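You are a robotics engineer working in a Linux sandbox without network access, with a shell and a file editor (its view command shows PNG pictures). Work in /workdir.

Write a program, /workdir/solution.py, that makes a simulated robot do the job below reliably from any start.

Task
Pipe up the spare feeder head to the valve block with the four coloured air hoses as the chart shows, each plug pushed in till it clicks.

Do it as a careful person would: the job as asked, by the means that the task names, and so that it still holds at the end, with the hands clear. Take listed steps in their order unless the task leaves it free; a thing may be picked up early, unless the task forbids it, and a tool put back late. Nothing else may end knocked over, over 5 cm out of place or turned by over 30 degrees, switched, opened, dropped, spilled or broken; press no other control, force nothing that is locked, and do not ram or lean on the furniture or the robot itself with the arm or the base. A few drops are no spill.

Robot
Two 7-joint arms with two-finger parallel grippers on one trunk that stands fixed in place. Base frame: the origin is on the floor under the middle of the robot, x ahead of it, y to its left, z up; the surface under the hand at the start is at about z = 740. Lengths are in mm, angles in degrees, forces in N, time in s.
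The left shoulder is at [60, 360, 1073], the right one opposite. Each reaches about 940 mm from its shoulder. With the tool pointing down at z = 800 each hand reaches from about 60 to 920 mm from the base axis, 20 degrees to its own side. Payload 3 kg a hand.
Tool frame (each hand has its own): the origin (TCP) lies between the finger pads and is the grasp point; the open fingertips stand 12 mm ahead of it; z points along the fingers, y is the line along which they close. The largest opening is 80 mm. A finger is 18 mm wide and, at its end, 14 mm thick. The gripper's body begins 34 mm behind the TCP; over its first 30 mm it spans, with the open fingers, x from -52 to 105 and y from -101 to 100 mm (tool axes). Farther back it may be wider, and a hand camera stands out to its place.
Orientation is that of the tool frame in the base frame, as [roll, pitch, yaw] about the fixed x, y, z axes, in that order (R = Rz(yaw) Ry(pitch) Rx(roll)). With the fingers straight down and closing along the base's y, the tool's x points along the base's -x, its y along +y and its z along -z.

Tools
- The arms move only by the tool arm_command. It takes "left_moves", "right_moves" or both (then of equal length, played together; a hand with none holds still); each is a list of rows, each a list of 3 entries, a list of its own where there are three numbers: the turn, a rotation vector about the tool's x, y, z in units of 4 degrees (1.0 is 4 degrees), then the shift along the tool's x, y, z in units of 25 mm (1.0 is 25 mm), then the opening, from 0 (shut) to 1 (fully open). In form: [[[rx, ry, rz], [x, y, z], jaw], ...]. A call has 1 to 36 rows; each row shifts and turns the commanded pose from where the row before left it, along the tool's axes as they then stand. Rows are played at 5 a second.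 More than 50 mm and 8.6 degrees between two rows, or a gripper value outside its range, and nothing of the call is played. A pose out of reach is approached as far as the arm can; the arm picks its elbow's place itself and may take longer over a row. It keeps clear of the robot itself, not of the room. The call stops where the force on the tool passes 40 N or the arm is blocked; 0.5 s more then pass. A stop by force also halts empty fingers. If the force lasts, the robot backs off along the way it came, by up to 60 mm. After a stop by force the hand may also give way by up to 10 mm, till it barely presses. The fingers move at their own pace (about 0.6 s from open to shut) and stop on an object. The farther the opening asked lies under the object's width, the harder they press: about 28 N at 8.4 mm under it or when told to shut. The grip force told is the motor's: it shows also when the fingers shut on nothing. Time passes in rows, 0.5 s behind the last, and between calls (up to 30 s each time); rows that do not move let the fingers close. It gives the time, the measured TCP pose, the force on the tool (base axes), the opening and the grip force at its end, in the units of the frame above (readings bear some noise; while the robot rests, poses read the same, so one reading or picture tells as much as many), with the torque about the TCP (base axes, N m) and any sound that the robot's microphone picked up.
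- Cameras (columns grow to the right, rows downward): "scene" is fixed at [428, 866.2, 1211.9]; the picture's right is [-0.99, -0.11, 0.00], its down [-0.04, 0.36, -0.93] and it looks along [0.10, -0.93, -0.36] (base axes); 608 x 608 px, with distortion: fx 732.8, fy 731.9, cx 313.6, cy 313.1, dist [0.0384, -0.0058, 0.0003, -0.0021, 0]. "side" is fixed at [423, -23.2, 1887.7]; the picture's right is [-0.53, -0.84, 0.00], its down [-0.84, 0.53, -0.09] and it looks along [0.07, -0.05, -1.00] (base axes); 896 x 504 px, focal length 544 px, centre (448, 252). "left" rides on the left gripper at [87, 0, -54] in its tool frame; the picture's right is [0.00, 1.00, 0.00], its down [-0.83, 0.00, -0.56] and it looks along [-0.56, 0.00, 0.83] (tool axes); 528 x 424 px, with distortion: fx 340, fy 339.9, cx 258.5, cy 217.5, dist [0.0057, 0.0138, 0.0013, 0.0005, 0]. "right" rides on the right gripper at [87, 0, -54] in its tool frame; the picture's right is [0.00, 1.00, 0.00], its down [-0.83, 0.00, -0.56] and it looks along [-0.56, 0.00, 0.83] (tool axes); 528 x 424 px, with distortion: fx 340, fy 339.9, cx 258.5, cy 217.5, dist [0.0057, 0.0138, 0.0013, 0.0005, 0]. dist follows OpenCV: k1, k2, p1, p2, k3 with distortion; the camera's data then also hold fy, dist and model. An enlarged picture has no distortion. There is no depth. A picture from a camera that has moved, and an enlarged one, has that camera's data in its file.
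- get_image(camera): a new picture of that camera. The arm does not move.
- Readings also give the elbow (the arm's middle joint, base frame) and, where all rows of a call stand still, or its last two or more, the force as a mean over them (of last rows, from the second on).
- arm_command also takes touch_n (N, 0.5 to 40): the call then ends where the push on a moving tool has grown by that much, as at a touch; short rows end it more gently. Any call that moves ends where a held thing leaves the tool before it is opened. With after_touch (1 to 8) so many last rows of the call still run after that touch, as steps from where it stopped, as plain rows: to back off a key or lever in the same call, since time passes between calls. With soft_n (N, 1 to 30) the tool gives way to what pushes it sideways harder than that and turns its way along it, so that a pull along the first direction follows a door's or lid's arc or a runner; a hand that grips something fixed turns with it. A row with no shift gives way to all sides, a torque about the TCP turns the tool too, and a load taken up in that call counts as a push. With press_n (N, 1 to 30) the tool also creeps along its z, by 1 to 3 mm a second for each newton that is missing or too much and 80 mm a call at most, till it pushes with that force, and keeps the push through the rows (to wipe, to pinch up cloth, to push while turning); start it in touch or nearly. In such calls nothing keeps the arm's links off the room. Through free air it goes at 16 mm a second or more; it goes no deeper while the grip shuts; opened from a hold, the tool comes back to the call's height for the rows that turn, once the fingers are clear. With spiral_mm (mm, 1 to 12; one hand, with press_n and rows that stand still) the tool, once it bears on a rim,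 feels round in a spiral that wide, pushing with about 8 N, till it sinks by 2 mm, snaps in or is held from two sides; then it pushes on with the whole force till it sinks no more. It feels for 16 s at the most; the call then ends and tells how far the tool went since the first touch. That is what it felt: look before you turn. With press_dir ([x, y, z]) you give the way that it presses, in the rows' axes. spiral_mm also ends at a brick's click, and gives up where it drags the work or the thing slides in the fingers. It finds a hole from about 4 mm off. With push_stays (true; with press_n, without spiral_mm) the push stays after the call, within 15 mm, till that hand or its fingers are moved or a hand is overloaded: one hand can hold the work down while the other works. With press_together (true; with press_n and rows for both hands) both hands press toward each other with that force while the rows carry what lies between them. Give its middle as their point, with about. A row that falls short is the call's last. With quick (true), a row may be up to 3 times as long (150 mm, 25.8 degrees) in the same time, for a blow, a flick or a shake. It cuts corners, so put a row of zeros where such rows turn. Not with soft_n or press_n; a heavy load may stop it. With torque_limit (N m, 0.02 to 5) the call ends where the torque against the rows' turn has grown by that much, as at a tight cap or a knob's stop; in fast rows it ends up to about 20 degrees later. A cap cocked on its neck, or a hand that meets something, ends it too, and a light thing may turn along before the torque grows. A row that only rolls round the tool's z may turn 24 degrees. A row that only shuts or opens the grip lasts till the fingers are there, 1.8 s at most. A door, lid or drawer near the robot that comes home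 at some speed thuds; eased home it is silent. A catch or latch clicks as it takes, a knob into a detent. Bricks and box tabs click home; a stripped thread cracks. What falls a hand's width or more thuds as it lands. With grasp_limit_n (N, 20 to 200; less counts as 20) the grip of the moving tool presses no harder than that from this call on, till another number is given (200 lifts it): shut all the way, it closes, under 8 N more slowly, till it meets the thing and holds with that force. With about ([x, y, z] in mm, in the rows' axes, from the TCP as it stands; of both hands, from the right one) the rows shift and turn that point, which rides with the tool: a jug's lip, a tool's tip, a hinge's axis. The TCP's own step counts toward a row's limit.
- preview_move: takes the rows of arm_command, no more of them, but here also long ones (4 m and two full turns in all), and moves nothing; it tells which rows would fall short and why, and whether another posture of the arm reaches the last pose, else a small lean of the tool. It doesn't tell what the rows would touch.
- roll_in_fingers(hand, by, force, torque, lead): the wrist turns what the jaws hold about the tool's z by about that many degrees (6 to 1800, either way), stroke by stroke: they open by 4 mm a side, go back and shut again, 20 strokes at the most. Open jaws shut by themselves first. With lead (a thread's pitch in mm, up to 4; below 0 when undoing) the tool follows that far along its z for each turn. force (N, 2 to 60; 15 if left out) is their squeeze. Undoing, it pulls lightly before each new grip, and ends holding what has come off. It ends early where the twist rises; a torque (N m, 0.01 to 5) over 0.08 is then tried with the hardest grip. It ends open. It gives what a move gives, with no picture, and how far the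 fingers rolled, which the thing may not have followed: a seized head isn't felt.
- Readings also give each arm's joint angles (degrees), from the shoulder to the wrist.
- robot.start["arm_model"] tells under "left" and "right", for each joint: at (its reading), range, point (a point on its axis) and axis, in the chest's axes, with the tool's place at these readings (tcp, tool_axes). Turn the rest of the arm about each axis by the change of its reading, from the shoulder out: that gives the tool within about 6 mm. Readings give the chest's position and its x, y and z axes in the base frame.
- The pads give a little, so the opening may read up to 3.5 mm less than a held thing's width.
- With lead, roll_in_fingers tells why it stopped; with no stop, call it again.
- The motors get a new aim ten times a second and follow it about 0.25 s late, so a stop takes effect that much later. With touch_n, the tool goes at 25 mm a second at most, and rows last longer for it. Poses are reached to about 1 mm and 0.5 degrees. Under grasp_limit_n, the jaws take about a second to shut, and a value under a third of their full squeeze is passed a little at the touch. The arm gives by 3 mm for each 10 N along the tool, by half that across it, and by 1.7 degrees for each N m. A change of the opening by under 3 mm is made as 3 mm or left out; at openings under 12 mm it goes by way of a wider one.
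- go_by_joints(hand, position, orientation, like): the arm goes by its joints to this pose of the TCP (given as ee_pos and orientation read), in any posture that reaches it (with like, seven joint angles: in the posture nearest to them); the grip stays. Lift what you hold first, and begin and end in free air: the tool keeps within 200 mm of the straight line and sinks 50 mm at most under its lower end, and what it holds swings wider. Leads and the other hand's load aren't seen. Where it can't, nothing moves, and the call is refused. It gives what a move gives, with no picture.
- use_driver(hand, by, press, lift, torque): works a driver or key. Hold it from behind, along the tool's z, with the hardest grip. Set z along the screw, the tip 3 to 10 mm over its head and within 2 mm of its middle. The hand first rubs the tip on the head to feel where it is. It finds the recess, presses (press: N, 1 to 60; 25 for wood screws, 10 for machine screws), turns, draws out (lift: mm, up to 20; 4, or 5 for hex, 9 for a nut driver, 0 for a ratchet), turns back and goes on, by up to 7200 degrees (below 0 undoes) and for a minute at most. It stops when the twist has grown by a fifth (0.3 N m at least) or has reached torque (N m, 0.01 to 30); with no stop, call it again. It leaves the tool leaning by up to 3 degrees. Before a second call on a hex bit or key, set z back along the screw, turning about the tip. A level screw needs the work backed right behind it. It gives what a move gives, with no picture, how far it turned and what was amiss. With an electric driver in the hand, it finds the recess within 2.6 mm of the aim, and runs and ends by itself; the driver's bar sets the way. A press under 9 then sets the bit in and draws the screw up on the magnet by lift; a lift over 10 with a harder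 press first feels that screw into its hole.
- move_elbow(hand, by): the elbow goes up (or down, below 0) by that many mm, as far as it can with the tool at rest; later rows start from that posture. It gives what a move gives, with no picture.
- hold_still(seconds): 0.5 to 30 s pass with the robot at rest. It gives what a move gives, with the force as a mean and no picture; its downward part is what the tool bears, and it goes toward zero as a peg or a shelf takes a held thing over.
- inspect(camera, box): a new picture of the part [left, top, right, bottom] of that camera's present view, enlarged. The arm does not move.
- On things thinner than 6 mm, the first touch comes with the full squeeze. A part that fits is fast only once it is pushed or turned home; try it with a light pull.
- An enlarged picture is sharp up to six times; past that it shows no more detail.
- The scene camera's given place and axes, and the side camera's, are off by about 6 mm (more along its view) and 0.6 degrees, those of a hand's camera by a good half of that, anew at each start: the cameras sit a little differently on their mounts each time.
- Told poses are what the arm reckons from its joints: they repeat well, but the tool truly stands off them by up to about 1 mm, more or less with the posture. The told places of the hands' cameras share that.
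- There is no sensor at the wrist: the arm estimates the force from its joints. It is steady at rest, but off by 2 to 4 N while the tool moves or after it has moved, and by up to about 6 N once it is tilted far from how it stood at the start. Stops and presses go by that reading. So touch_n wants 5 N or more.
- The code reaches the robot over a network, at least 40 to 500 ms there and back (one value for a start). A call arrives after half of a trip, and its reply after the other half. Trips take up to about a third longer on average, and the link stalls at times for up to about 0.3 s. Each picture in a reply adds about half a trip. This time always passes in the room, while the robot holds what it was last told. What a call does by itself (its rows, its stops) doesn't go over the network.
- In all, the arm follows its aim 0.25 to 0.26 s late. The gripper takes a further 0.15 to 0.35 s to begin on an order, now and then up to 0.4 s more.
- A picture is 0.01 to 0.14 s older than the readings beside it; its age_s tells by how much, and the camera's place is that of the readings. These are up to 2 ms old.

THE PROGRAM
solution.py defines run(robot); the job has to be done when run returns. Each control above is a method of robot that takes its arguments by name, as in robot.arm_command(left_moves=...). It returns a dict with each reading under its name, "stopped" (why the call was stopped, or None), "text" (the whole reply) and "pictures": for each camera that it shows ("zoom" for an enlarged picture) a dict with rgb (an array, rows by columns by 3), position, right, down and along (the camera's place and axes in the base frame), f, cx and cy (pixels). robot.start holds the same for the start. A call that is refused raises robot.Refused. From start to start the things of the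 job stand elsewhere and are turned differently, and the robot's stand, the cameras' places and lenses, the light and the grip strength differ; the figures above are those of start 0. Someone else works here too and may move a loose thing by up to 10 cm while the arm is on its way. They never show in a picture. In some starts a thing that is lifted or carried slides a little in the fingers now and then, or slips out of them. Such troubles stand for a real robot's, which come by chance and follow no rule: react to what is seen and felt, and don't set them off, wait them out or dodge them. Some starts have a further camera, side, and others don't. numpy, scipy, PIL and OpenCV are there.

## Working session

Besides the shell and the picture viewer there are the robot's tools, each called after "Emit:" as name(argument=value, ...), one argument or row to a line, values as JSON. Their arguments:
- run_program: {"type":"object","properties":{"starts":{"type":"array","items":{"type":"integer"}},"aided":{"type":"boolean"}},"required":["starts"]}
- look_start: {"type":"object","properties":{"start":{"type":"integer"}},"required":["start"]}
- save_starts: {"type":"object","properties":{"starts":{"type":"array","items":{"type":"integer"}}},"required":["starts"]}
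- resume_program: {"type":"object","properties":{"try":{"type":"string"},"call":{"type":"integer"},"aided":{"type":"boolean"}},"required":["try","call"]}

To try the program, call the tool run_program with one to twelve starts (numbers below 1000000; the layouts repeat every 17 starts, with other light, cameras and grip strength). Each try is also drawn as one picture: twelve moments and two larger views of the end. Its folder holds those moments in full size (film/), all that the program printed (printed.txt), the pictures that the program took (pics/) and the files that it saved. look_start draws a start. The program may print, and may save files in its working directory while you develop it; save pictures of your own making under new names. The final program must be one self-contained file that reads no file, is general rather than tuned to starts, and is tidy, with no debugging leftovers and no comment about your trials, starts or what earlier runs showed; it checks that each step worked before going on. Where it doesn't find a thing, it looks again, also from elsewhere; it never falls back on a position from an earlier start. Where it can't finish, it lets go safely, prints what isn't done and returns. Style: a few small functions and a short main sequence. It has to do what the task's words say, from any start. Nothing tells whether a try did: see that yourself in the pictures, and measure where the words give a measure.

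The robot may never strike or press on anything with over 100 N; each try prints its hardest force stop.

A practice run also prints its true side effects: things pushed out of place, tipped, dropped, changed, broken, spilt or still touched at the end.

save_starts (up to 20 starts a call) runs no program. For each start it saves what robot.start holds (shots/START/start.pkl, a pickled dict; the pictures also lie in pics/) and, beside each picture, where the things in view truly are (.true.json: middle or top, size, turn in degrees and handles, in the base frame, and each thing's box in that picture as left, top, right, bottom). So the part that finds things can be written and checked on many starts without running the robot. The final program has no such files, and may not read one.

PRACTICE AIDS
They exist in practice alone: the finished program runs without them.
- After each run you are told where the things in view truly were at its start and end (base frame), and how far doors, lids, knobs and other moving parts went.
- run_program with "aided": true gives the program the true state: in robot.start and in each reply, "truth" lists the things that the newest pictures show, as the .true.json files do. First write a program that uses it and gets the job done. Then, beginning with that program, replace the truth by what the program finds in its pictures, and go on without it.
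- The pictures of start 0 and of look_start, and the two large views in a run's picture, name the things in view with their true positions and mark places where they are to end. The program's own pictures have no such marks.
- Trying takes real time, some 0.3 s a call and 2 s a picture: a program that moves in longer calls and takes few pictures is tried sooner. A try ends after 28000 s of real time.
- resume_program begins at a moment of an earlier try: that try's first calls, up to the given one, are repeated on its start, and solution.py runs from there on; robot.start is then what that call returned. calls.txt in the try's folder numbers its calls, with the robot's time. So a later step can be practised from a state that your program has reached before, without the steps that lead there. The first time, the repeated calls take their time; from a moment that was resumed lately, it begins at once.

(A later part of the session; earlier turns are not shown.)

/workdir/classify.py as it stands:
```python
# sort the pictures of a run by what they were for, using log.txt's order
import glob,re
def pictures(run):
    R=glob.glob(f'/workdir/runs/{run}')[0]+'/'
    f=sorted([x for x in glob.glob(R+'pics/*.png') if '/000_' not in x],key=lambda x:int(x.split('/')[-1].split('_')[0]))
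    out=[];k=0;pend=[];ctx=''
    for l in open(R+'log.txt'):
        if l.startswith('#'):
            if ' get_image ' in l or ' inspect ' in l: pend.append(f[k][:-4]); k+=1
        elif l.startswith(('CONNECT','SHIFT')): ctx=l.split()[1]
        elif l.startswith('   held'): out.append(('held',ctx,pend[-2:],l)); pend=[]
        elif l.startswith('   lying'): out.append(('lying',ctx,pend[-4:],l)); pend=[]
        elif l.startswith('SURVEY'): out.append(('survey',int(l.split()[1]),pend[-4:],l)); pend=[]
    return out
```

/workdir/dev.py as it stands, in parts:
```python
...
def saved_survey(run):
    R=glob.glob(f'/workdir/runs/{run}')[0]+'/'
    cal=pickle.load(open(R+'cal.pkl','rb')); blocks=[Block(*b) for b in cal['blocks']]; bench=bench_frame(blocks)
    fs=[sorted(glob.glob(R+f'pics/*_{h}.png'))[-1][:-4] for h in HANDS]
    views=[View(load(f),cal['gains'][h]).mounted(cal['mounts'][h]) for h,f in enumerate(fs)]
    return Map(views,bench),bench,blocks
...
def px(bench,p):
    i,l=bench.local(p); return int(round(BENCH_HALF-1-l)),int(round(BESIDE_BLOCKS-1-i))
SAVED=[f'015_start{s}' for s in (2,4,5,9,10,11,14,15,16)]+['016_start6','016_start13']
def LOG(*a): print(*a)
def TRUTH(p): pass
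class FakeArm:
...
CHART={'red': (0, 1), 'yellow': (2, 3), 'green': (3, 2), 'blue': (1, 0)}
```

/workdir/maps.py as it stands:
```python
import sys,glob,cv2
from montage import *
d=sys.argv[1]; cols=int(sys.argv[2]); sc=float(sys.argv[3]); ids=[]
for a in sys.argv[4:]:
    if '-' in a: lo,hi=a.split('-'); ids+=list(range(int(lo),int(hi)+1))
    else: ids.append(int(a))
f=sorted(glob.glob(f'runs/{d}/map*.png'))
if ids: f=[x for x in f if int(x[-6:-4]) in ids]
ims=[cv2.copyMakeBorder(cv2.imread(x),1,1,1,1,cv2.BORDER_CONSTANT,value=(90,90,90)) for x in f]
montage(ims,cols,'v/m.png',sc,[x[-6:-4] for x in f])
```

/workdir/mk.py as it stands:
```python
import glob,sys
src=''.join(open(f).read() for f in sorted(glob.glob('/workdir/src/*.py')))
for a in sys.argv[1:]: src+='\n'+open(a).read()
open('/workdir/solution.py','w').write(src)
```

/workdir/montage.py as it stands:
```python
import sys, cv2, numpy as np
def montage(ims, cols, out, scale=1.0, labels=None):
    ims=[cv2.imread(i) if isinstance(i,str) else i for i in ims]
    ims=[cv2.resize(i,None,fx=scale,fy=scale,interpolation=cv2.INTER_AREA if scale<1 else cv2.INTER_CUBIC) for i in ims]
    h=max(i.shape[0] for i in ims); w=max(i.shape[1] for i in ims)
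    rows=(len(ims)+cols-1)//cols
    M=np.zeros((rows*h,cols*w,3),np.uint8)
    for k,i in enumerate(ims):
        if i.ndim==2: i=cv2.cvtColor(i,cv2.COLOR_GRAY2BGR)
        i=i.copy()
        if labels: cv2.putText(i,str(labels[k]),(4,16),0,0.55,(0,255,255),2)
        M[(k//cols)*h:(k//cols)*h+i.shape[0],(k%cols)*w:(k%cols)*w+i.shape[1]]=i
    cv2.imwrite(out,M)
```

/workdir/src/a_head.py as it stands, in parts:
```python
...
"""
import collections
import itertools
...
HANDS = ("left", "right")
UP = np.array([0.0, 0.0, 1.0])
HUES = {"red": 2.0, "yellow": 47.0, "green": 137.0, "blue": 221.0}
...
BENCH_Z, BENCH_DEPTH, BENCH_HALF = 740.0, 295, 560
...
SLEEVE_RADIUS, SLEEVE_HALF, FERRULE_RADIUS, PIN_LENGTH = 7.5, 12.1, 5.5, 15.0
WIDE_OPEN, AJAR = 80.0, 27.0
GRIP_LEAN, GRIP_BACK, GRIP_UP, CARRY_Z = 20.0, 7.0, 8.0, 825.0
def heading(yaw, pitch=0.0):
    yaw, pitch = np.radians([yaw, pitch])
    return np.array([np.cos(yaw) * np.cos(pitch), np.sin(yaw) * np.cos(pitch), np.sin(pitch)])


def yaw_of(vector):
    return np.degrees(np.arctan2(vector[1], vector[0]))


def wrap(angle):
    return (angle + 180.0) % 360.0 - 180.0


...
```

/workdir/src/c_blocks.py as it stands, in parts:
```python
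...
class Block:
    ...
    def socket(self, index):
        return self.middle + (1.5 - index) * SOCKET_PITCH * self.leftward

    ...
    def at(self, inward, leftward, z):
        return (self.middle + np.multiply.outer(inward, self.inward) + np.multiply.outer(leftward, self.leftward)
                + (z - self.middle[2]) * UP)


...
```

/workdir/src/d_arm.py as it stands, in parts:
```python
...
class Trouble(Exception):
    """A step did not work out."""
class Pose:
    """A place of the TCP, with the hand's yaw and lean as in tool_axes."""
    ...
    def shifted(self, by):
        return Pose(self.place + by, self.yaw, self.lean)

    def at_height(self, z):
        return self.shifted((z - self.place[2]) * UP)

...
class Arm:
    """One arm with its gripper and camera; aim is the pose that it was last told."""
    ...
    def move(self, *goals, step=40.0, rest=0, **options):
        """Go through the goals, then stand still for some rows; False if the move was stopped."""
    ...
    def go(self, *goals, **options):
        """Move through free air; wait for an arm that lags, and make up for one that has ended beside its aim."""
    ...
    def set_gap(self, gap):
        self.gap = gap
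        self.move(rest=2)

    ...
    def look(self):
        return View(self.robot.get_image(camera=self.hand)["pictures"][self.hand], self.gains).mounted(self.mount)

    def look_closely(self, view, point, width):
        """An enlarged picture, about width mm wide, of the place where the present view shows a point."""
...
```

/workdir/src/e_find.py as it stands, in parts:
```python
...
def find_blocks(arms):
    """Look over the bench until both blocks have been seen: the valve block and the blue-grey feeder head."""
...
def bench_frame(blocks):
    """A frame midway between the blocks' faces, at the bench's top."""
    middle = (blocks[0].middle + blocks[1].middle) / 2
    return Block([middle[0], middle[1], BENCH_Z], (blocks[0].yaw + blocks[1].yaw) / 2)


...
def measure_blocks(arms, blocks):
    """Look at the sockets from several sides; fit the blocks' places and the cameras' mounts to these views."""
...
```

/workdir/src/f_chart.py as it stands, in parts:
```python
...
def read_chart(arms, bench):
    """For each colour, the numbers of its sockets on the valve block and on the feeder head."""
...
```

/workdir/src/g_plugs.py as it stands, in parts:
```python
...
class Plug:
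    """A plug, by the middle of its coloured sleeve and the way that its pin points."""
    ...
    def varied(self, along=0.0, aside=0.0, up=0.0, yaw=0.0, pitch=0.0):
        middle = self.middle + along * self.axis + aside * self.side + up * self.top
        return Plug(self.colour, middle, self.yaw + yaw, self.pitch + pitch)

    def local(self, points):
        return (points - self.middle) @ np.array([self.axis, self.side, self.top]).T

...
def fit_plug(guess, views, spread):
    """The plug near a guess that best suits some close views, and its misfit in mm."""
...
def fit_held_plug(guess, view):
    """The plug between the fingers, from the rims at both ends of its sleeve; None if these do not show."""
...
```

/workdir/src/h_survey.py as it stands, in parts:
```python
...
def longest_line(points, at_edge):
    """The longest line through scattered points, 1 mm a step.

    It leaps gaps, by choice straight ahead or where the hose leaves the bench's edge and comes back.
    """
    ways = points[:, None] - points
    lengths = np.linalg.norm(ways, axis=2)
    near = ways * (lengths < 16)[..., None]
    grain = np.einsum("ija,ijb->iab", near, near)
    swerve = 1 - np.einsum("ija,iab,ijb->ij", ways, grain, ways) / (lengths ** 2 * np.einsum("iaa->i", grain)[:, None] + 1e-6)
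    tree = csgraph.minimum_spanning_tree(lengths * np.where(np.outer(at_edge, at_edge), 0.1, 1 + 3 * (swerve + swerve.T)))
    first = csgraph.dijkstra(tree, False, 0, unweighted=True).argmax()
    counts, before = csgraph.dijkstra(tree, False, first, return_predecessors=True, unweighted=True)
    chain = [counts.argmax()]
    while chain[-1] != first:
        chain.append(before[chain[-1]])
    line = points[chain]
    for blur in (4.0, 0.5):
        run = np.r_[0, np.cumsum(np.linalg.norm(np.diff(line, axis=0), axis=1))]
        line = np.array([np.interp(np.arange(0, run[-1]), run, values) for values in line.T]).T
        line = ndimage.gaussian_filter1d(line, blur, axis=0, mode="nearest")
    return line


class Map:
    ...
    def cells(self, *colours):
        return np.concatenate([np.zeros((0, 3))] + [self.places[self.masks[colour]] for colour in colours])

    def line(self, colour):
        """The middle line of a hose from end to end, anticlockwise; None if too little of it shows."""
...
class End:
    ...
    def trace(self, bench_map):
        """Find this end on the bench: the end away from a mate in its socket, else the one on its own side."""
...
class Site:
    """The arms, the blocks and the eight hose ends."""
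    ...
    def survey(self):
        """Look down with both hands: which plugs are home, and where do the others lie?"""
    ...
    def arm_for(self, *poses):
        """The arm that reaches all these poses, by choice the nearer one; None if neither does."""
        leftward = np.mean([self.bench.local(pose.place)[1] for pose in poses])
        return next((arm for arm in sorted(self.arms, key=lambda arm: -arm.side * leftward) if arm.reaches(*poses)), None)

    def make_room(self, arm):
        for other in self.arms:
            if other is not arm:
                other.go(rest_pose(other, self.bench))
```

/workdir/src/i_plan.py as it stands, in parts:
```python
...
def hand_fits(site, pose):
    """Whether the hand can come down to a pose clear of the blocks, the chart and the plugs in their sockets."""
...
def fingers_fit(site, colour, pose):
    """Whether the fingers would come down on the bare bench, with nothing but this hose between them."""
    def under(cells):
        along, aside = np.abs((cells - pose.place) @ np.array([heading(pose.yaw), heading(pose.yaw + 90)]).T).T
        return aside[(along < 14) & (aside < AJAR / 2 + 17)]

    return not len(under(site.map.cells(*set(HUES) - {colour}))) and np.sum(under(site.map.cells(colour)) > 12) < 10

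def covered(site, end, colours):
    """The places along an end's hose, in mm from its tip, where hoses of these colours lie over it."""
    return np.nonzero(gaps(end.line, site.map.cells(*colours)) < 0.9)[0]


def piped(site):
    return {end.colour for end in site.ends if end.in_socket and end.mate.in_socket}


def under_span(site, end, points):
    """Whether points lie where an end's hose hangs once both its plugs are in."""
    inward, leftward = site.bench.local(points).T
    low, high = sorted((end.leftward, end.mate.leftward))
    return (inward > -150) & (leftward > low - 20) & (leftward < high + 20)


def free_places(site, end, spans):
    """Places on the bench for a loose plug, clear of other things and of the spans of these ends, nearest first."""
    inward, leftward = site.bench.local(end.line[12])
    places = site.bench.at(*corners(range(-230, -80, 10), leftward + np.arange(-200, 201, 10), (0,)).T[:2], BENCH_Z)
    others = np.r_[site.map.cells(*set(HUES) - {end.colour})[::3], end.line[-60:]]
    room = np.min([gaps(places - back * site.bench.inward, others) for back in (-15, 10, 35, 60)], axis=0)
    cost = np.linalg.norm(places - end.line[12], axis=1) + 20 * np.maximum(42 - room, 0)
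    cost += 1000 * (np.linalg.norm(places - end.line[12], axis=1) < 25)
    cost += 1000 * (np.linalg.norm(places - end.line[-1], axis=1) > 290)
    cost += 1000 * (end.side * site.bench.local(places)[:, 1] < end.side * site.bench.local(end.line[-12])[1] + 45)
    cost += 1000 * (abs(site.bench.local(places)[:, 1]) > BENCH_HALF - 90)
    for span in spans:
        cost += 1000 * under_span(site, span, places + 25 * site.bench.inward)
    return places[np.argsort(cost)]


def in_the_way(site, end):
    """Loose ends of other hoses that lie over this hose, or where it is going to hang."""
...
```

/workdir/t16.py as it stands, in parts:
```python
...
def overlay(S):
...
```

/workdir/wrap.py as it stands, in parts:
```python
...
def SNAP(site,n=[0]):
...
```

View /workdir/v/m.png

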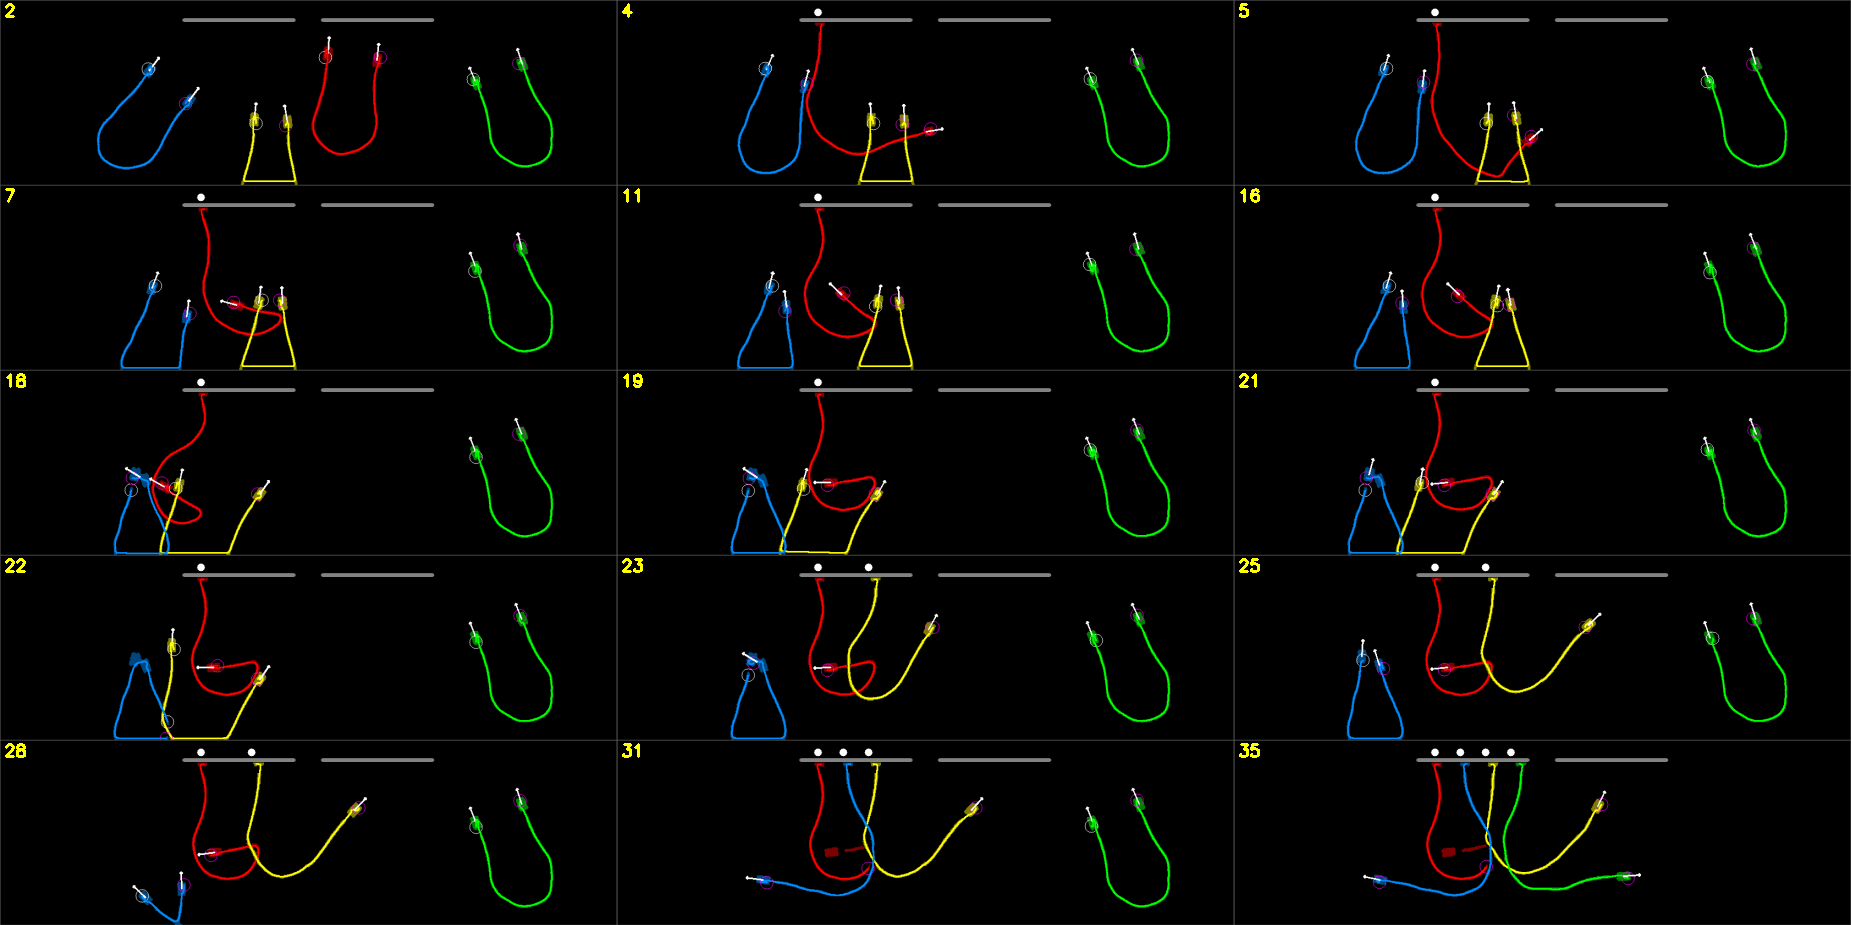

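```bash
cd /workdir && python3 - <<'E'
def sub(f,a,b):
    s=open(f).read(); assert s.count(a)==1,(f,a,s.count(a)); open(f,'w').write(s.replace(a,b))
sub('src/h_survey.py','''    first = csgraph.dijkstra(tree, False, 0, unweighted=True).argmax()
    counts, before = csgraph.dijkstra(tree, False, first, return_predecessors=True, unweighted=True)
    chain = [counts.argmax()]''','''    tree = lengths * (tree.toarray() > 0)
    first = csgraph.dijkstra(tree, False, 0).argmax()
    reach, before = csgraph.dijkstra(tree, False, first, return_predecessors=True)
    chain = [reach.argmax()]''')
sub('src/i_plan.py','''    low, high = sorted((end.leftward, end.mate.leftward))
    return (inward > -150) & (leftward > low - 20) & (leftward < high + 20)''',
'''    middle, half = (end.leftward + end.mate.leftward) / 2, abs(end.leftward - end.mate.leftward) / 2
    return np.hypot((leftward - middle) / (half + 30), inward / (0.88 * np.sqrt(HOSE_LENGTH ** 2 / 4 - half ** 2))) < 1''')
sub('src/a_head.py','WIDE_OPEN, AJAR = 80.0, 27.0','HOSE_LENGTH, WIDE_OPEN, AJAR = 460.0, 80.0, 25.0')
sub('src/i_plan.py','''axis=1) > 290)''','''axis=1) > 270)''')
E
cat > src/j_moves.py <<'E'

# ---------------------------------------------------------------- handling

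def let_go(arm):
    """Open the fingers a little and lift the hand clear."""
    arm.set_gap(AJAR)
    arm.go(arm.aim.shifted(-40 * arm.aim.axes[:, 2]), step=12)
    arm.go(arm.aim.at_height(max(arm.aim.place[2], 910)))


def take(arm, pose, least, most):
    """Come down on a thing and grip it; its width must read between least and most."""
    arm.gap = AJAR
    arm.go(pose.shifted(22 * UP), step=25)
    arm.move(pose, step=4, touch_n=10)
    if arm.pose.place[2] > pose.place[2] + 3:
        raise Trouble("the fingers came down on something")
    arm.set_gap(0.0)
    if not least < arm.opening < most:
        raise Trouble(f"the grip closed at {arm.opening:.1f} mm")


def look_at_plug(arm, guess):
    """Measure a plug from two sides on the way down to it."""
    views = []
    for pose in (Pose(guess.middle + 130 * UP, guess.yaw, 5), guess.grip().shifted(55 * UP)):
        arm.go(pose, rest=2)
        views.append(arm.look_closely(arm.look(), guess.middle, 80))
    plug, misfit = fit_plug(guess, views, np.array([10, 10, 4, 20, 8]))
    LOG('   lying', guess.local(plug.middle), round(plug.yaw - guess.yaw), round(plug.pitch, 1), round(misfit, 2)); TRUTH(plug)
    if misfit > 0.8 or abs(plug.pitch) > 20 or np.linalg.norm(plug.middle - guess.middle) > 25:
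        raise Trouble(f"the {plug.colour} plug does not lie as it seemed to")
    if plug.middle[2] < BENCH_Z + SLEEVE_RADIUS + 1.5 and abs(plug.pitch) < 4:
        return Plug(plug.colour, [*plug.middle[:2], BENCH_Z + SLEEVE_RADIUS], plug.yaw)
    return plug


def holds(site, end):
    """Where a loose end can be held, best first: the hand's pose, and the plug as it lies or seems to."""
    beyond, found = covered(site, end, piped(site)).max(initial=0), []
    if end.plug and not beyond:
        found.append((end.plug.grip(), end.plug))
    plug = end.plug or Plug(end.colour, end.line[8], yaw_of(end.line[5] - end.line[40]))
    for run in range(max(beyond + 30, 48), len(end.line) - 50, 8):
        way = yaw_of(end.line[run - 8] - end.line[run + 8])
        pose = Pose(end.line[run], site.bench.yaw + wrap(2 * (way - site.bench.yaw)) / 2, 0)
        found.append((pose.at_height(BENCH_Z + 12.7), plug))
    return [hold for hold in found if hand_fits(site, hold[0]) and fingers_fit(site, end.colour, hold[0])]


def plan_shift(site, end, spans):
    """An arm, and its poses for taking hold of a loose end and for laying it down at a free place."""
    choices = holds(site, end)
    choices = choices[2 * end.misses % max(len(choices), 1):][:15:2]
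    for (grip, plug), place in itertools.product(choices, free_places(site, end, spans)[:40:10]):
        askew = wrap(plug.yaw - site.bench.yaw)
        turn = np.clip(np.clip(askew, -50, 50) - askew, -45, 45) if not grip.lean else -askew / 2
        offset = Rotation.from_euler("z", turn, degrees=True).apply(grip.place - plug.middle)
        inward, leftward = site.bench.local(place + offset)
        drop = Pose(site.bench.at(max(inward, 15 - BENCH_DEPTH), leftward, grip.place[2] + 2), grip.yaw + turn, grip.lean)
        arm = hand_fits(site, drop) and site.arm_for(grip.at_height(900), grip, drop, drop.at_height(900))
        if arm:
            return arm, grip, drop
    raise Trouble(f"there is no room to take hold of the {end.colour} hose")


def shift(site, end, spans):
    """Lay a loose end at a free place, holding it by its plug or else by the hose behind that."""
    arm, grip, drop = plan_shift(site, end, spans)
    LOG('SHIFT', end.colour, end.side, arm.hand, 'lean', grip.lean, site.bench.local(grip.place), round(grip.yaw - site.bench.yaw), '->', site.bench.local(drop.place), round(drop.yaw - site.bench.yaw))
    site.make_room(arm)
    if grip.lean:
        take(arm, look_at_plug(arm, end.plug).grip(), 11.5, 16.0)
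    else:
        arm.go(grip.at_height(900))
        take(arm, grip, 1.0, 8.0)
    arm.move(arm.aim.shifted(25 * UP), drop.shifted(25 * UP), step=5, touch_n=10)
    arm.move(arm.aim.at_height(drop.place[2]), step=5, touch_n=10)
    let_go(arm)


def aim_held_plug(arm, home):
    """Look how the plug sits in the fingers; the hand's pose that puts it home."""
    guess = Plug(home.colour, arm.pose.place, arm.pose.yaw, arm.pose.lean - GRIP_LEAN).varied(GRIP_BACK, up=-GRIP_UP)
    plug = fit_held_plug(guess, arm.look_closely(arm.look(), guess.middle, 50))
    TRUTH(guess)
    if plug is None:
        raise Trouble(f"the {home.colour} plug has slid in the fingers")
    along, _, up = plug.local(arm.pose.place)
    return Pose(home.varied(along, up=up).middle, home.yaw, arm.pose.lean - plug.pitch)


def click_in(arm, home, goal):
    """Feel the pin into its socket and push till it clicks; False if it has not found the socket."""
    def short():
        return (goal.place - arm.pose.place) @ home.axis

    idle = arm.force
    arm.move(rest=5, press_n=30, spiral_mm=4, press_dir=(home.axis @ arm.aim.axes).tolist())
    LOG('   spiral', arm.clicked, home.local(arm.pose.place) - home.local(goal.place), (arm.force - idle) @ np.array([home.axis, home.side, home.top]).T)
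    arm.aim, clicked = arm.pose, arm.clicked
    for angle in range(0, 1800, 110):
        if clicked or short() > PIN_LENGTH - 5:
            break
        force = arm.force - idle
        push, wobble = -force @ home.axis, heading(angle)[:2] @ np.array([home.side, home.top])
        ease = (force + push * home.axis + 2 * wobble * (push > 25)) / 8
        arm.move(arm.aim.shifted(np.clip((33 - push) / 4, -1, 2.5) * home.axis + ease), rest=2)
        clicked = arm.clicked
        LOG('   push', arm.clicked, home.local(arm.pose.place) - home.local(goal.place), (arm.force - idle) @ np.array([home.axis, home.side, home.top]).T)
    arm.move(arm.pose, step=3)
    return clicked or short() <= PIN_LENGTH - 5


def route(site, end):
    """Poses from above a lying plug to above the front of its socket; the first plug of a hose goes well round."""
    lift, over = end.plug.grip().at_height(CARRY_Z), end.home.varied(-PIN_LENGTH - 5).grip().at_height(CARRY_Z)
    inward, leftward = site.bench.local(lift.place)
    back = -100 if end.mate.in_socket else -190
    clear = Pose(site.bench.at(min(inward, back), leftward, CARRY_Z), lift.yaw, lift.lean)
    return [lift, clear, Pose(site.bench.at(back, end.leftward, CARRY_Z), over.yaw, over.lean), over]


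def insert(arm, end, over):
    """Put the plug that is held above the front of its socket into it."""
    for _ in range(2):
        goal = aim_held_plug(arm, end.home)
        front = goal.shifted(-(PIN_LENGTH + 4) * end.home.axis)
        arm.go(front, step=8, rest=2)
        end.offered = True
        if click_in(arm, end.home, goal):
            return
        arm.go(front, over, step=8, rest=2)
    raise Trouble(f"the {end.colour} plug did not go in")


def connect(site, end, arm):
    """Pick up a lying plug and click it into its socket; lay it down again if that fails."""
    LOG('CONNECT', end.colour, end.side, arm.hand, site.bench.local(end.plug.middle), round(end.plug.yaw - site.bench.yaw))
    site.make_room(arm)
    end.plug = look_at_plug(arm, end.plug)
    path = route(site, end)
    take(arm, end.plug.grip(), 11.5, 16.0)
    try:
        arm.go(*path, step=20, rest=2)
        insert(arm, end, path[-1])
    except Trouble:
        if arm.opening > 3:
            passed = path[:np.argmin([np.linalg.norm(pose.place - arm.pose.place) for pose in path]) + 1]
            arm.go(*passed[::-1], end.plug.grip().shifted(6 * UP), step=15)
        raise
    let_go(arm)


def push_home(site, end):
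    """Take hold of a plug that stands proud of its socket and push it on."""
    LOG('PUSH HOME', end.colour, end.side)
    grip = end.plug.grip()
    arm = site.arm_for(grip.at_height(900), grip)
    if arm is None:
        raise Trouble(f"the {end.colour} plug is out of reach")
    site.make_room(arm)
    arm.go(grip.at_height(900))
    take(arm, grip, 11.5, 16.0)
    click_in(arm, end.home, end.home.grip())
    let_go(arm)
E
cat > src/k_main.py <<'E'

# ---------------------------------------------------------------- the job

def next_end(site):
    """The end to work on: that of a hose already begun, else of the hose nearest the sockets, the leading end first."""
    def order(end):
        inward, leftward = site.bench.local(end.line.mean(0))
        outward = end.side * ((end.leftward + end.mate.leftward) / 2 - leftward)
        return end.tries // 6, not end.in_socket, not end.mate.in_socket, round(np.hypot(inward, leftward)), -outward

    return min((end for end in site.ends if not end.done and end.line is not None), key=order, default=None)


def arm_to_connect(site, end):
    """The arm that can pick up an end's plug as it lies and bring it to its socket, or None."""
    if end.plug is None or len(covered(site, end, piped(site))):
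        return None
    grip = end.plug.grip()
    if hand_fits(site, grip) and fingers_fit(site, end.colour, grip):
        return site.arm_for(grip.at_height(880), grip, *route(site, end), end.home.grip())
    return None


def next_step(site, end, cleared):
    """The end to be handled next for getting this end's plug home, and the step that handles it."""
    spans = [other for other in site.ends if other.colour in piped(site)]
    for other in [] if end.in_socket else in_the_way(site, end):
        if cleared[other, end.colour] < 2:
            cleared[other, end.colour] += 1
            return other, lambda: shift(site, other, spans + [end])
    end.tries += 1
    if end.in_socket:
        return end, lambda: push_home(site, end)
    arm = end.misses % 3 < 2 and arm_to_connect(site, end)
    return end, lambda: connect(site, end, arm) if arm else shift(site, end, spans)


def recover(arms):
    """Let go of whatever is held low over the bench and lift the hands clear."""
    for arm in arms:
        if arm.pose.place[2] < 880:
            with contextlib.suppress(Trouble):
                let_go(arm)


def pipe_up(site):
    """Survey the bench and take one step, again and again, until all plugs are seen to be home."""
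    cleared = collections.Counter()
    for _ in range(ROUNDS):
        end = None
        try:
            site.survey(); SNAP(site)
            end = next_end(site)
            if end is None:
                return
            end, step = next_step(site, end, cleared)
            step()
            end.misses = 0
        except Trouble as trouble:
            print("Trying again:", trouble); LOG('TROUBLE', trouble)
            if end:
                end.misses += 1
            recover(site.arms)
    site.survey()


def run(robot):
    arms = [Arm(robot, hand) for hand in HANDS]
    try:
        blocks = measure_blocks(arms, find_blocks(arms))
        site = Site(arms, blocks, read_chart(arms, bench_frame(blocks)))
        pipe_up(site)
    except Trouble as trouble:
        print("Not done:", trouble)
        return
    missing = [f"{end.colour} plug" for end in site.ends if not end.done]
    print("Not done: " + ", ".join(missing) if missing else "All eight plugs are clicked in.")
E
sed -i 's/^import collections$/import collections\nimport contextlib/; s/^GRIP_LEAN, GRIP_BACK\(.*\)$/GRIP_LEAN, GRIP_BACK\1\nROUNDS = 28/' src/a_head.py
cat > t17.py <<'E'
from t16 import *
ims=[]
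for r in SAVED:
    M,bench,blocks=saved_survey(r)
    S=Site([FakeArm(h) for h in HANDS],blocks,CHART); S.map=M
    for e in S.ends: e.trace(M)
    im=overlay(S); e=next_end(S); b=S.bench
    todo=[(o,[e]) for o in in_the_way(S,e)]+([] if arm_to_connect(S,e) else [(e,[])])
    for o,sp in todo:
        try:
            arm,g,d=plan_shift(S,o,sp); cv2.arrowedLine(im,px(b,g.place),px(b,d.place),(255,255,255) if g.lean else (255,0,255),2)
        except Trouble as t: print(r,t)
    ims.append(im); print(r,e.colour,e.side,[(o.colour,o.side) for o,_ in todo])
montage(ims,3,'v/m.png',0.55,[r[4:] for r in SAVED])
E
python3 t17.py
```

```text
015_start2 red 1 [('yellow', -1), ('red', 1)]
015_start4 red 1 [('yellow', 1), ('yellow', -1), ('red', 1)]
015_start5 red 1 [('yellow', -1), ('red', 1)]
015_start9 red 1 [('red', 1)]
015_start10 red 1 [('yellow', 1), ('yellow', -1)]
015_start11 red 1 [('red', 1)]
015_start14 red 1 [('yellow', -1)]
015_start15 red 1 [('yellow', -1)]
015_start16 red 1 [('yellow', -1), ('red', 1)]
016_start6 red 1 [('yellow', -1)]
016_start13 red 1 [('yellow', -1), ('red', 1)]
```

View /workdir/v/m.png

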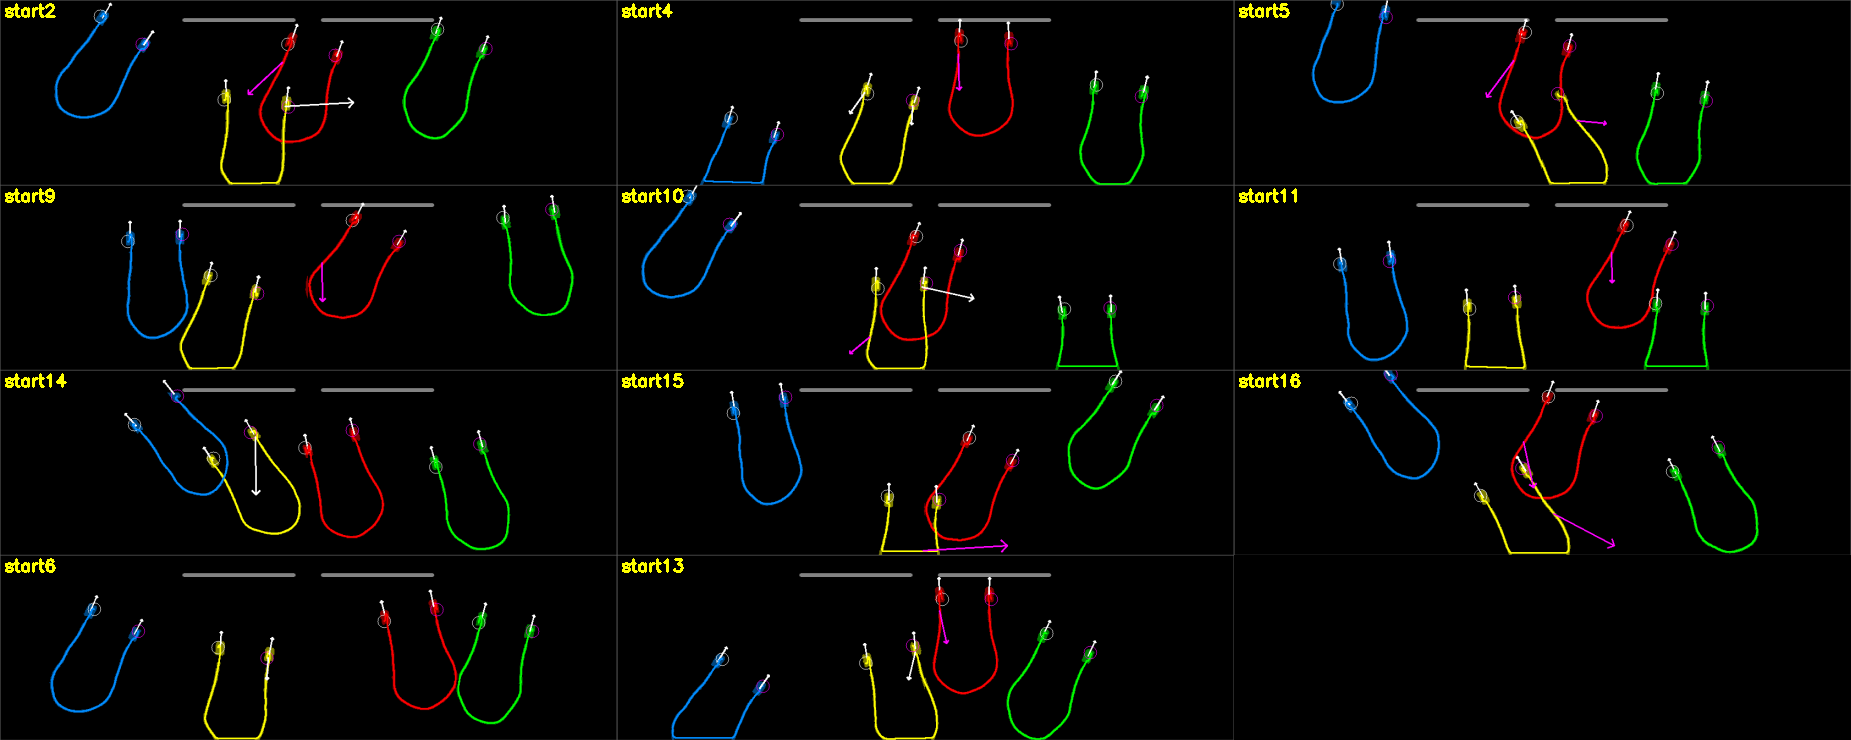

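```bash
cd /workdir && python3 - <<'E'
def sub(f,a,b):
    s=open(f).read(); assert s.count(a)==1,(f,a,s.count(a)); open(f,'w').write(s.replace(a,b))
sub('src/i_plan.py','''        return aside[(along < 14) & (aside < AJAR / 2 + 17)]

    return not len(under(site.map.cells(*set(HUES) - {colour}))) and np.sum(under(site.map.cells(colour)) > 12) < 10''',
'''        return aside[(along < 12) & (aside < AJAR / 2 + 16)]

    own = under(site.map.cells(colour))
    return len(own) > 60 and np.sum(own > 12) + len(under(site.map.cells(*set(HUES) - {colour}))) < 10''')
sub('src/j_moves.py','''    if end.plug and not beyond:
        found.append''','''    if end.plug and not beyond:
        found.append''')
sub('src/j_moves.py','''        found.append((pose.at_height(BENCH_Z + 12.7), plug))
    return [hold for hold in found if hand_fits(site, hold[0]) and fingers_fit(site, end.colour, hold[0])]''',
'''        if fingers_fit(site, end.colour, pose):
            found.append((pose.at_height(BENCH_Z + 12.7), plug))
    return [hold for hold in found if hand_fits(site, hold[0])]''')
sub('src/j_moves.py','def take(arm, pose, least, most):','def take(arm, pose, least, most, leeway=3.0):')
sub('src/j_moves.py','pose.place[2] + 3:','pose.place[2] + leeway:')
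sub('src/j_moves.py','take(arm, look_at_plug(arm, end.plug).grip(), 11.5, 16.0)','take(arm, look_at_plug(arm, end.plug).grip(), 11.5, 16.0, leeway=5.5)')
E
python3 t17.py >/dev/null && python3 mk.py wrap.py
```

```text
(no output)
```

Emit:
run_program(
  starts=[0,2,5,10,15,16],
  aided=true,
)

```text
start 0: the program ran to its end; ended at 448 s after 306 calls; force stops 0; side effects: none; picture: runs/018_start0/film.png
truly, at the start (base frame, mm): red air hose middle [479.0, -89.0, 743.0]; red hose plug middle [600.0, -83.0, 747.0], turned -109.0 degrees; red hose plug middle [570.0, -168.0, 747.0], turned -109.0 degrees; blue air hose middle [529.0, 296.0, 743.0]; blue hose plug middle [636.0, 241.0, 747.0], turned -139.0 degrees; blue hose plug middle [567.0, 182.0, 747.0], turned -139.0 degrees; yellow air hose middle [460.0, 48.0, 743.0]; yellow hose plug middle [579.0, 62.0, 747.0], turned -105.0 degrees; yellow hose plug middle [556.0, -25.0, 747.0], turned -105.0 degrees; green air hose middle [392.0, -397.0, 743.0]; green hose plug middle [495.0, -333.0, 747.0], turned -80.0 degrees; green hose plug middle [510.0, -422.0, 747.0], turned -80.0 degrees
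truly, at the end (base frame, mm): red air hose middle [584.0, 5.0, 771.0]; red hose plug middle [694.0, 134.0, 790.0], turned -100.0 degrees; red hose plug middle [633.0, -157.0, 790.0], turned -103.0 degrees; blue air hose middle [564.0, 8.0, 768.0]; blue hose plug middle [684.0, 90.0, 790.0], turned -101.0 degrees; blue hose plug middle [642.0, -112.0, 790.0], turned -102.0 degrees; yellow air hose middle [564.0, -85.0, 774.0]; yellow hose plug middle [675.0, 44.0, 790.0], turned -100.0 degrees; yellow hose plug middle [614.0, -247.0, 790.0], turned -102.0 degrees; green air hose middle [545.0, -79.0, 772.0]; green hose plug middle [666.0, 0.0, 790.0], turned -102.0 degrees; green hose plug middle [624.0, -202.0, 790.0], turned -103.0 degrees; hose chart middle [866.0, -222.0, 913.0], turned -117.0 degrees
All eight plugs are clicked in.

start 2: the program ran to its end; ended at 471 s after 314 calls; force stops 0; side effects: none; picture: runs/018_start2/film.png
truly, at the start (base frame, mm): red air hose middle [479.0, 154.0, 743.0]; red hose plug middle [595.0, 184.0, 747.0], turned -98.0 degrees; red hose plug middle [585.0, 95.0, 747.0], turned -97.0 degrees; blue air hose middle [448.0, 527.0, 743.0]; blue hose plug middle [569.0, 527.0, 747.0], turned -112.0 degrees; blue hose plug middle [535.0, 444.0, 747.0], turned -112.0 degrees; yellow air hose middle [367.0, 209.0, 744.0]; yellow hose plug middle [474.0, 280.0, 747.0], turned -75.0 degrees; yellow hose plug middle [483.0, 171.0, 748.0], turned -85.0 degrees; green air hose middle [542.0, -97.0, 743.0]; green hose plug middle [659.0, -72.0, 747.0], turned -100.0 degrees; green hose plug middle [644.0, -161.0, 747.0], turned -100.0 degrees; hose chart middle [869.0, 212.0, 913.0], turned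 -83.0 degrees
truly, at the end (base frame, mm): red air hose middle [537.0, 188.0, 772.0]; red hose plug middle [587.0, 350.0, 790.0], turned -78.0 degrees; red hose plug middle [645.0, 59.0, 790.0], turned -80.0 degrees; blue air hose middle [516.0, 182.0, 773.0]; blue hose plug middle [596.0, 305.0, 790.0], turned -78.0 degrees; blue hose plug middle [637.0, 103.0, 790.0], turned -79.0 degrees; yellow air hose middle [554.0, 98.0, 774.0]; yellow hose plug middle [605.0, 260.0, 790.0], turned -78.0 degrees; yellow hose plug middle [664.0, -32.0, 790.0], turned -79.0 degrees; green air hose middle [534.0, 95.0, 771.0]; green hose plug middle [614.0, 215.0, 790.0], turned -78.0 degrees; green hose plug middle [655.0, 13.0, 790.0], turned -79.0 degrees
All eight plugs are clicked in.

start 5: the program ran to its end; ended at 481 s after 316 calls; force stops 0; side effects: none; picture: runs/018_start5/film.png
truly, at the start (base frame, mm): red air hose middle [556.0, 34.0, 750.0]; red hose plug middle [675.0, 65.0, 747.0], turned -103.0 degrees; red hose plug middle [655.0, -23.0, 747.0], turned -103.0 degrees; blue air hose middle [599.0, 381.0, 743.0]; blue hose plug middle [718.0, 402.0, 747.0], turned -102.0 degrees; blue hose plug middle [699.0, 314.0, 747.0], turned -102.0 degrees; yellow air hose middle [451.0, -45.0, 743.0]; yellow hose plug middle [517.0, 57.0, 747.0], turned -54.0 degrees; yellow hose plug middle [569.0, -16.0, 747.0], turned -54.0 degrees; green air hose middle [479.0, -219.0, 743.0]; green hose plug middle [595.0, -187.0, 747.0], turned -96.0 degrees; green hose plug middle [585.0, -277.0, 747.0], turned -96.0 degrees; hose chart middle [929.0, -5.0, 913.0], turned -73.0 degrees
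truly, at the end (base frame, mm): red air hose middle [610.0, 67.0, 773.0]; red hose plug middle [680.0, 222.0, 790.0], turned -86.0 degrees; red hose plug middle [699.0, -75.0, 790.0], turned -87.0 degrees; blue air hose middle [587.0, 65.0, 772.0]; blue hose plug middle [683.0, 176.0, 790.0], turned -86.0 degrees; blue hose plug middle [696.0, -29.0, 790.0], turned -87.0 degrees; yellow air hose middle [614.0, -24.0, 774.0]; yellow hose plug middle [685.0, 130.0, 790.0], turned -85.0 degrees; yellow hose plug middle [705.0, -167.0, 790.0], turned -87.0 degrees; green air hose middle [593.0, -24.0, 771.0]; green hose plug middle [689.0, 84.0, 790.0], turned -86.0 degrees; green hose plug middle [702.0, -121.0, 790.0], turned -86.0 degrees; hose chart middle [929.0, -5.0, 913.0], turned -73.0 degrees
All eight plugs are clicked in.

start 10: the program ran to its end; ended at 695 s after 396 calls; force stops 0; side effects: none; picture: runs/018_start10/film.png
truly, at the start (base frame, mm): red air hose middle [499.0, -5.0, 743.0]; red hose plug middle [619.0, -7.0, 747.0], turned -113.0 degrees; red hose plug middle [584.0, -90.0, 747.0], turned -113.0 degrees; blue air hose middle [605.0, 423.0, 743.0]; blue hose plug middle [720.0, 389.0, 747.0], turned -129.0 degrees; blue hose plug middle [664.0, 318.0, 747.0], turned -129.0 degrees; yellow air hose middle [427.0, 31.0, 745.0]; yellow hose plug middle [542.0, 66.0, 747.0], turned -95.0 degrees; yellow hose plug middle [536.0, -22.0, 748.0], turned -96.0 degrees; green air hose middle [354.0, -309.0, 741.0]; green hose plug middle [467.0, -269.0, 747.0], turned -93.0 degrees; green hose plug middle [463.0, -358.0, 747.0], turned -92.0 degrees; hose chart middle [892.0, -43.0, 913.0], turned -84.0 degrees
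truly, at the end (base frame, mm): red air hose middle [587.0, 18.0, 771.0]; red hose plug middle [678.0, 161.0, 790.0], turned -93.0 degrees; red hose plug middle [657.0, -136.0, 790.0], turned -95.0 degrees; blue air hose middle [566.0, 18.0, 771.0]; blue hose plug middle [675.0, 115.0, 790.0], turned -93.0 degrees; blue hose plug middle [660.0, -90.0, 790.0], turned -94.0 degrees; yellow air hose middle [580.0, -74.0, 773.0]; yellow hose plug middle [672.0, 69.0, 790.0], turned -93.0 degrees; yellow hose plug middle [651.0, -228.0, 790.0], turned -95.0 degrees; green air hose middle [560.0, -71.0, 770.0]; green hose plug middle [669.0, 23.0, 790.0], turned -94.0 degrees; green hose plug middle [654.0, -182.0, 790.0], turned -95.0 degrees
Trying again: the blue plug did not go in
Trying again: the blue plug has slid in the fingers
All eight plugs are clicked in.

start 15: the program ran to its end; ended at 1089 s after 616 calls; force stops 0; side effects: none; picture: runs/018_start15/film.png
truly, at the start (base frame, mm): red air hose middle [473.0, -77.0, 743.0]; red hose plug middle [593.0, -63.0, 747.0], turned -105.0 degrees; red hose plug middle [570.0, -149.0, 747.0], turned -105.0 degrees; blue air hose middle [467.0, 279.0, 743.0]; blue hose plug middle [553.0, 364.0, 747.0], turned -67.0 degrees; blue hose plug middle [587.0, 281.0, 747.0], turned -67.0 degrees; yellow air hose middle [354.0, -9.0, 740.0]; yellow hose plug middle [457.0, 55.0, 747.0], turned -79.0 degrees; yellow hose plug middle [471.0, -34.0, 748.0], turned -80.0 degrees; green air hose middle [629.0, -305.0, 743.0]; green hose plug middle [750.0, -296.0, 747.0], turned -108.0 degrees; green hose plug middle [722.0, -382.0, 747.0], turned -108.0 degrees; hose chart middle [903.0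, 119.0, 913.0], turned -79.0 degrees
truly, at the end (base frame, mm): red air hose middle [563.0, 59.0, 771.0]; red hose plug middle [607.0, 222.0, 790.0], turned -76.0 degrees; red hose plug middle [674.0, -68.0, 790.0], turned -77.0 degrees; blue air hose middle [541.0, 52.0, 771.0]; blue hose plug middle [617.0, 177.0, 790.0], turned -77.0 degrees; blue hose plug middle [664.0, -24.0, 790.0], turned -77.0 degrees; yellow air hose middle [476.0, 77.0, 755.0]; yellow hose plug middle [627.0, 132.0, 790.0], turned -77.0 degrees; yellow hose plug middle [475.0, -82.0, 748.0], turned -163.0 degrees; green air hose middle [469.0, 47.0, 758.0]; green hose plug middle [638.0, 87.0, 790.0], turned -76.0 degrees; green hose plug middle [456.0, -86.0, 748.0], turned -153.0 degrees
Trying again: the red plug does not lie as it seemed to
Trying again: the right hand did not arrive (out of reach)
Trying again: the right hand did not arrive (out of reach)
Trying again: the right hand did not arrive (out of reach)
Trying again: the right hand did not arrive (out of reach)
Trying again: the right hand did not arrive (out of reach)
Trying again: the fingers came down on something
Trying again: the right hand did not arrive (out of reach)
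Trying again: the right hand did not arrive (out of reach)
Trying again: the right hand did not arrive (out of reach)
Trying again: the right hand did not arrive (out of reach)
Trying again: the right hand did not arrive (out of reach)
Not done: yellow plug, green plug

start 16: the program ran to its end; ended at 591 s after 347 calls; force stops 0; side effects: none; picture: runs/018_start16/film.png
truly, at the start (base frame, mm): red air hose middle [540.0, 20.0, 743.0]; red hose plug middle [660.0, 8.0, 747.0], turned -118.0 degrees; red hose plug middle [618.0, -72.0, 747.0], turned -118.0 degrees; blue air hose middle [601.0, 272.0, 743.0]; blue hose plug middle [672.0, 369.0, 747.0], turned -58.0 degrees; blue hose plug middle [719.0, 292.0, 747.0], turned -58.0 degrees; yellow air hose middle [410.0, 52.0, 744.0]; yellow hose plug middle [489.0, 142.0, 747.0], turned -63.0 degrees; yellow hose plug middle [531.0, 61.0, 748.0], turned -64.0 degrees; green air hose middle [419.0, -296.0, 743.0]; green hose plug middle [504.0, -211.0, 747.0], turned -67.0 degrees; green hose plug middle [539.0, -294.0, 747.0], turned -67.0 degrees; hose chart middle [870.0, -116.0, 913.0], turned -91.0 degrees
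truly, at the end (base frame, mm): red air hose middle [583.0, 72.0, 771.0]; red hose plug middle [675.0, 214.0, 790.0], turned -94.0 degrees; red hose plug middle [652.0, -83.0, 790.0], turned -96.0 degrees; blue air hose middle [563.0, 72.0, 768.0]; blue hose plug middle [672.0, 168.0, 790.0], turned -94.0 degrees; blue hose plug middle [655.0, -37.0, 790.0], turned -94.0 degrees; yellow air hose middle [575.0, -20.0, 773.0]; yellow hose plug middle [668.0, 122.0, 790.0], turned -94.0 degrees; yellow hose plug middle [645.0, -175.0, 790.0], turned -95.0 degrees; green air hose middle [554.0, -17.0, 771.0]; green hose plug middle [664.0, 77.0, 790.0], turned -95.0 degrees; green hose plug middle [648.0, -129.0, 790.0], turned -95.0 degrees; hose chart middle [870.0, -116.0, 913.0], turned -91.0 degrees
All eight plugs are clicked in.
```

```bash
cd /workdir; cat > hl.sh <<'E'
#!/bin/bash
grep -v '^#' runs/$1/log.txt | grep -v '   socket\|SURVEY\|truth-est' | cut -c1-130
E
chmod +x hl.sh; grep -v '^#' runs/018_start15/log.txt | grep  'SURVEY\|SHIFT\|CONNECT\|TROUBLE' | tr '\n' ' ' | sed 's/SURVEY/\n/g' | cut -c1-170; python3 maps.py 018_start15 3 0.55 0-17
```

```text
 0 done 0 SHIFT yellow -1 right lean 20.0 [-207.6  -20.6] 0 -> [-227.  -170.1] 0 
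 1 done 0 CONNECT red 1 left [-86.1 -76.1] -30 
 2 done 1 CONNECT red -1 right [-242.3  -21.5] -91 TROUBLE the red plug does not lie as it seemed to 
 3 done 1 CONNECT red -1 left [-241.9  -21.6] -97 
 4 done 2 CONNECT yellow 1 left [-216.8   38.2] 34 
 5 done 3 SHIFT yellow -1 right lean 20.0 [-225.6  -93.2] -89 -> [-215.   -71.2] -44 TROUBLE the right hand did not arrive (out of reach) 
 6 done 3 SHIFT yellow -1 left lean 0.0 [-224.3  -60.2] -87 -> [-224.4  -52.3] -49 
 7 done 3 SHIFT yellow -1 right lean 20.0 [-219.2  -81.3] -85 -> [-205.1  -69.7] -43 TROUBLE the right hand did not arrive (out of reach) 
 8 done 3 SHIFT yellow -1 left lean 0.0 [-220.9  -46.5] -83 -> [-227.   -38.1] -46 
 9 done 3 SHIFT yellow -1 right lean 20.0 [-224.8  -66.9] -79 -> [-205.4  -61.2] -39 TROUBLE the right hand did not arrive (out of reach) 
 10 done 3 SHIFT yellow -1 left lean 0.0 [-225.3  -38.7] -86 -> [-221.5  -31.8] -51 
 11 done 3 SHIFT blue -1 left lean 0.0 [-108.1  233.8] 20 -> [-184.5  232.4] 20 
 12 done 3 CONNECT blue -1 left [-90.2 252.7] 11 
 13 done 4 SHIFT blue 1 left lean 20.0 [-225.8  147.9] 80 -> [-145.3  184.3] 40 
 14 done 4 CONNECT blue 1 left [-143.4  186.2] 67 
 15 done 5 SHIFT green 1 right lean 0.0 [ -87.4 -265.8] -25 -> [-191.1 -267.3] -25 
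 16 done 5 CONNECT green 1 right [ -81.2 -322.5] -26 
 17 done 5 
 18 done 6 CONNECT green -1 right [-232.  -149.8] -94 TROUBLE the right hand did not arrive (out of reach) 
 19 done 6 CONNECT green -1 right [-232.6 -149.9] -91 TROUBLE the right hand did not arrive (out of reach) 
 20 done 6 SHIFT green -1 left lean 0.0 [-228.7  -99.9] -90 -> [-240.1  -85.6] -48 TROUBLE the fingers came down on something 
 21 done 6 CONNECT green -1 right [-229.4 -145.5] -90 TROUBLE the right hand did not arrive (out of reach) 
 22 done 6 CONNECT green -1 right [-228.7 -145.4] -99 TROUBLE the right hand did not arrive (out of reach) 
 23 done 6 SHIFT green -1 right lean 0.0 [-225.6 -107. ] 89 -> [-234.2 -101.5] 133 
 24 done 6 CONNECT green -1 right [-231.4 -134.8] -90 TROUBLE the right hand did not arrive (out of reach) 
 25 done 6 CONNECT green -1 right [-231.4 -135. ] -90 TROUBLE the right hand did not arrive (out of reach) 
 26 done 6 SHIFT green -1 left lean 0.0 [-241.9  -31.3] -79 -> [-274.6  -57.4] -39 
 27 done 6 SHIFT green -1 right lean 20.0 [-228.6  -57.4] -77 -> [-215.5 -115.3] -38 TROUBLE the right hand did not arrive (out of reach) 
```

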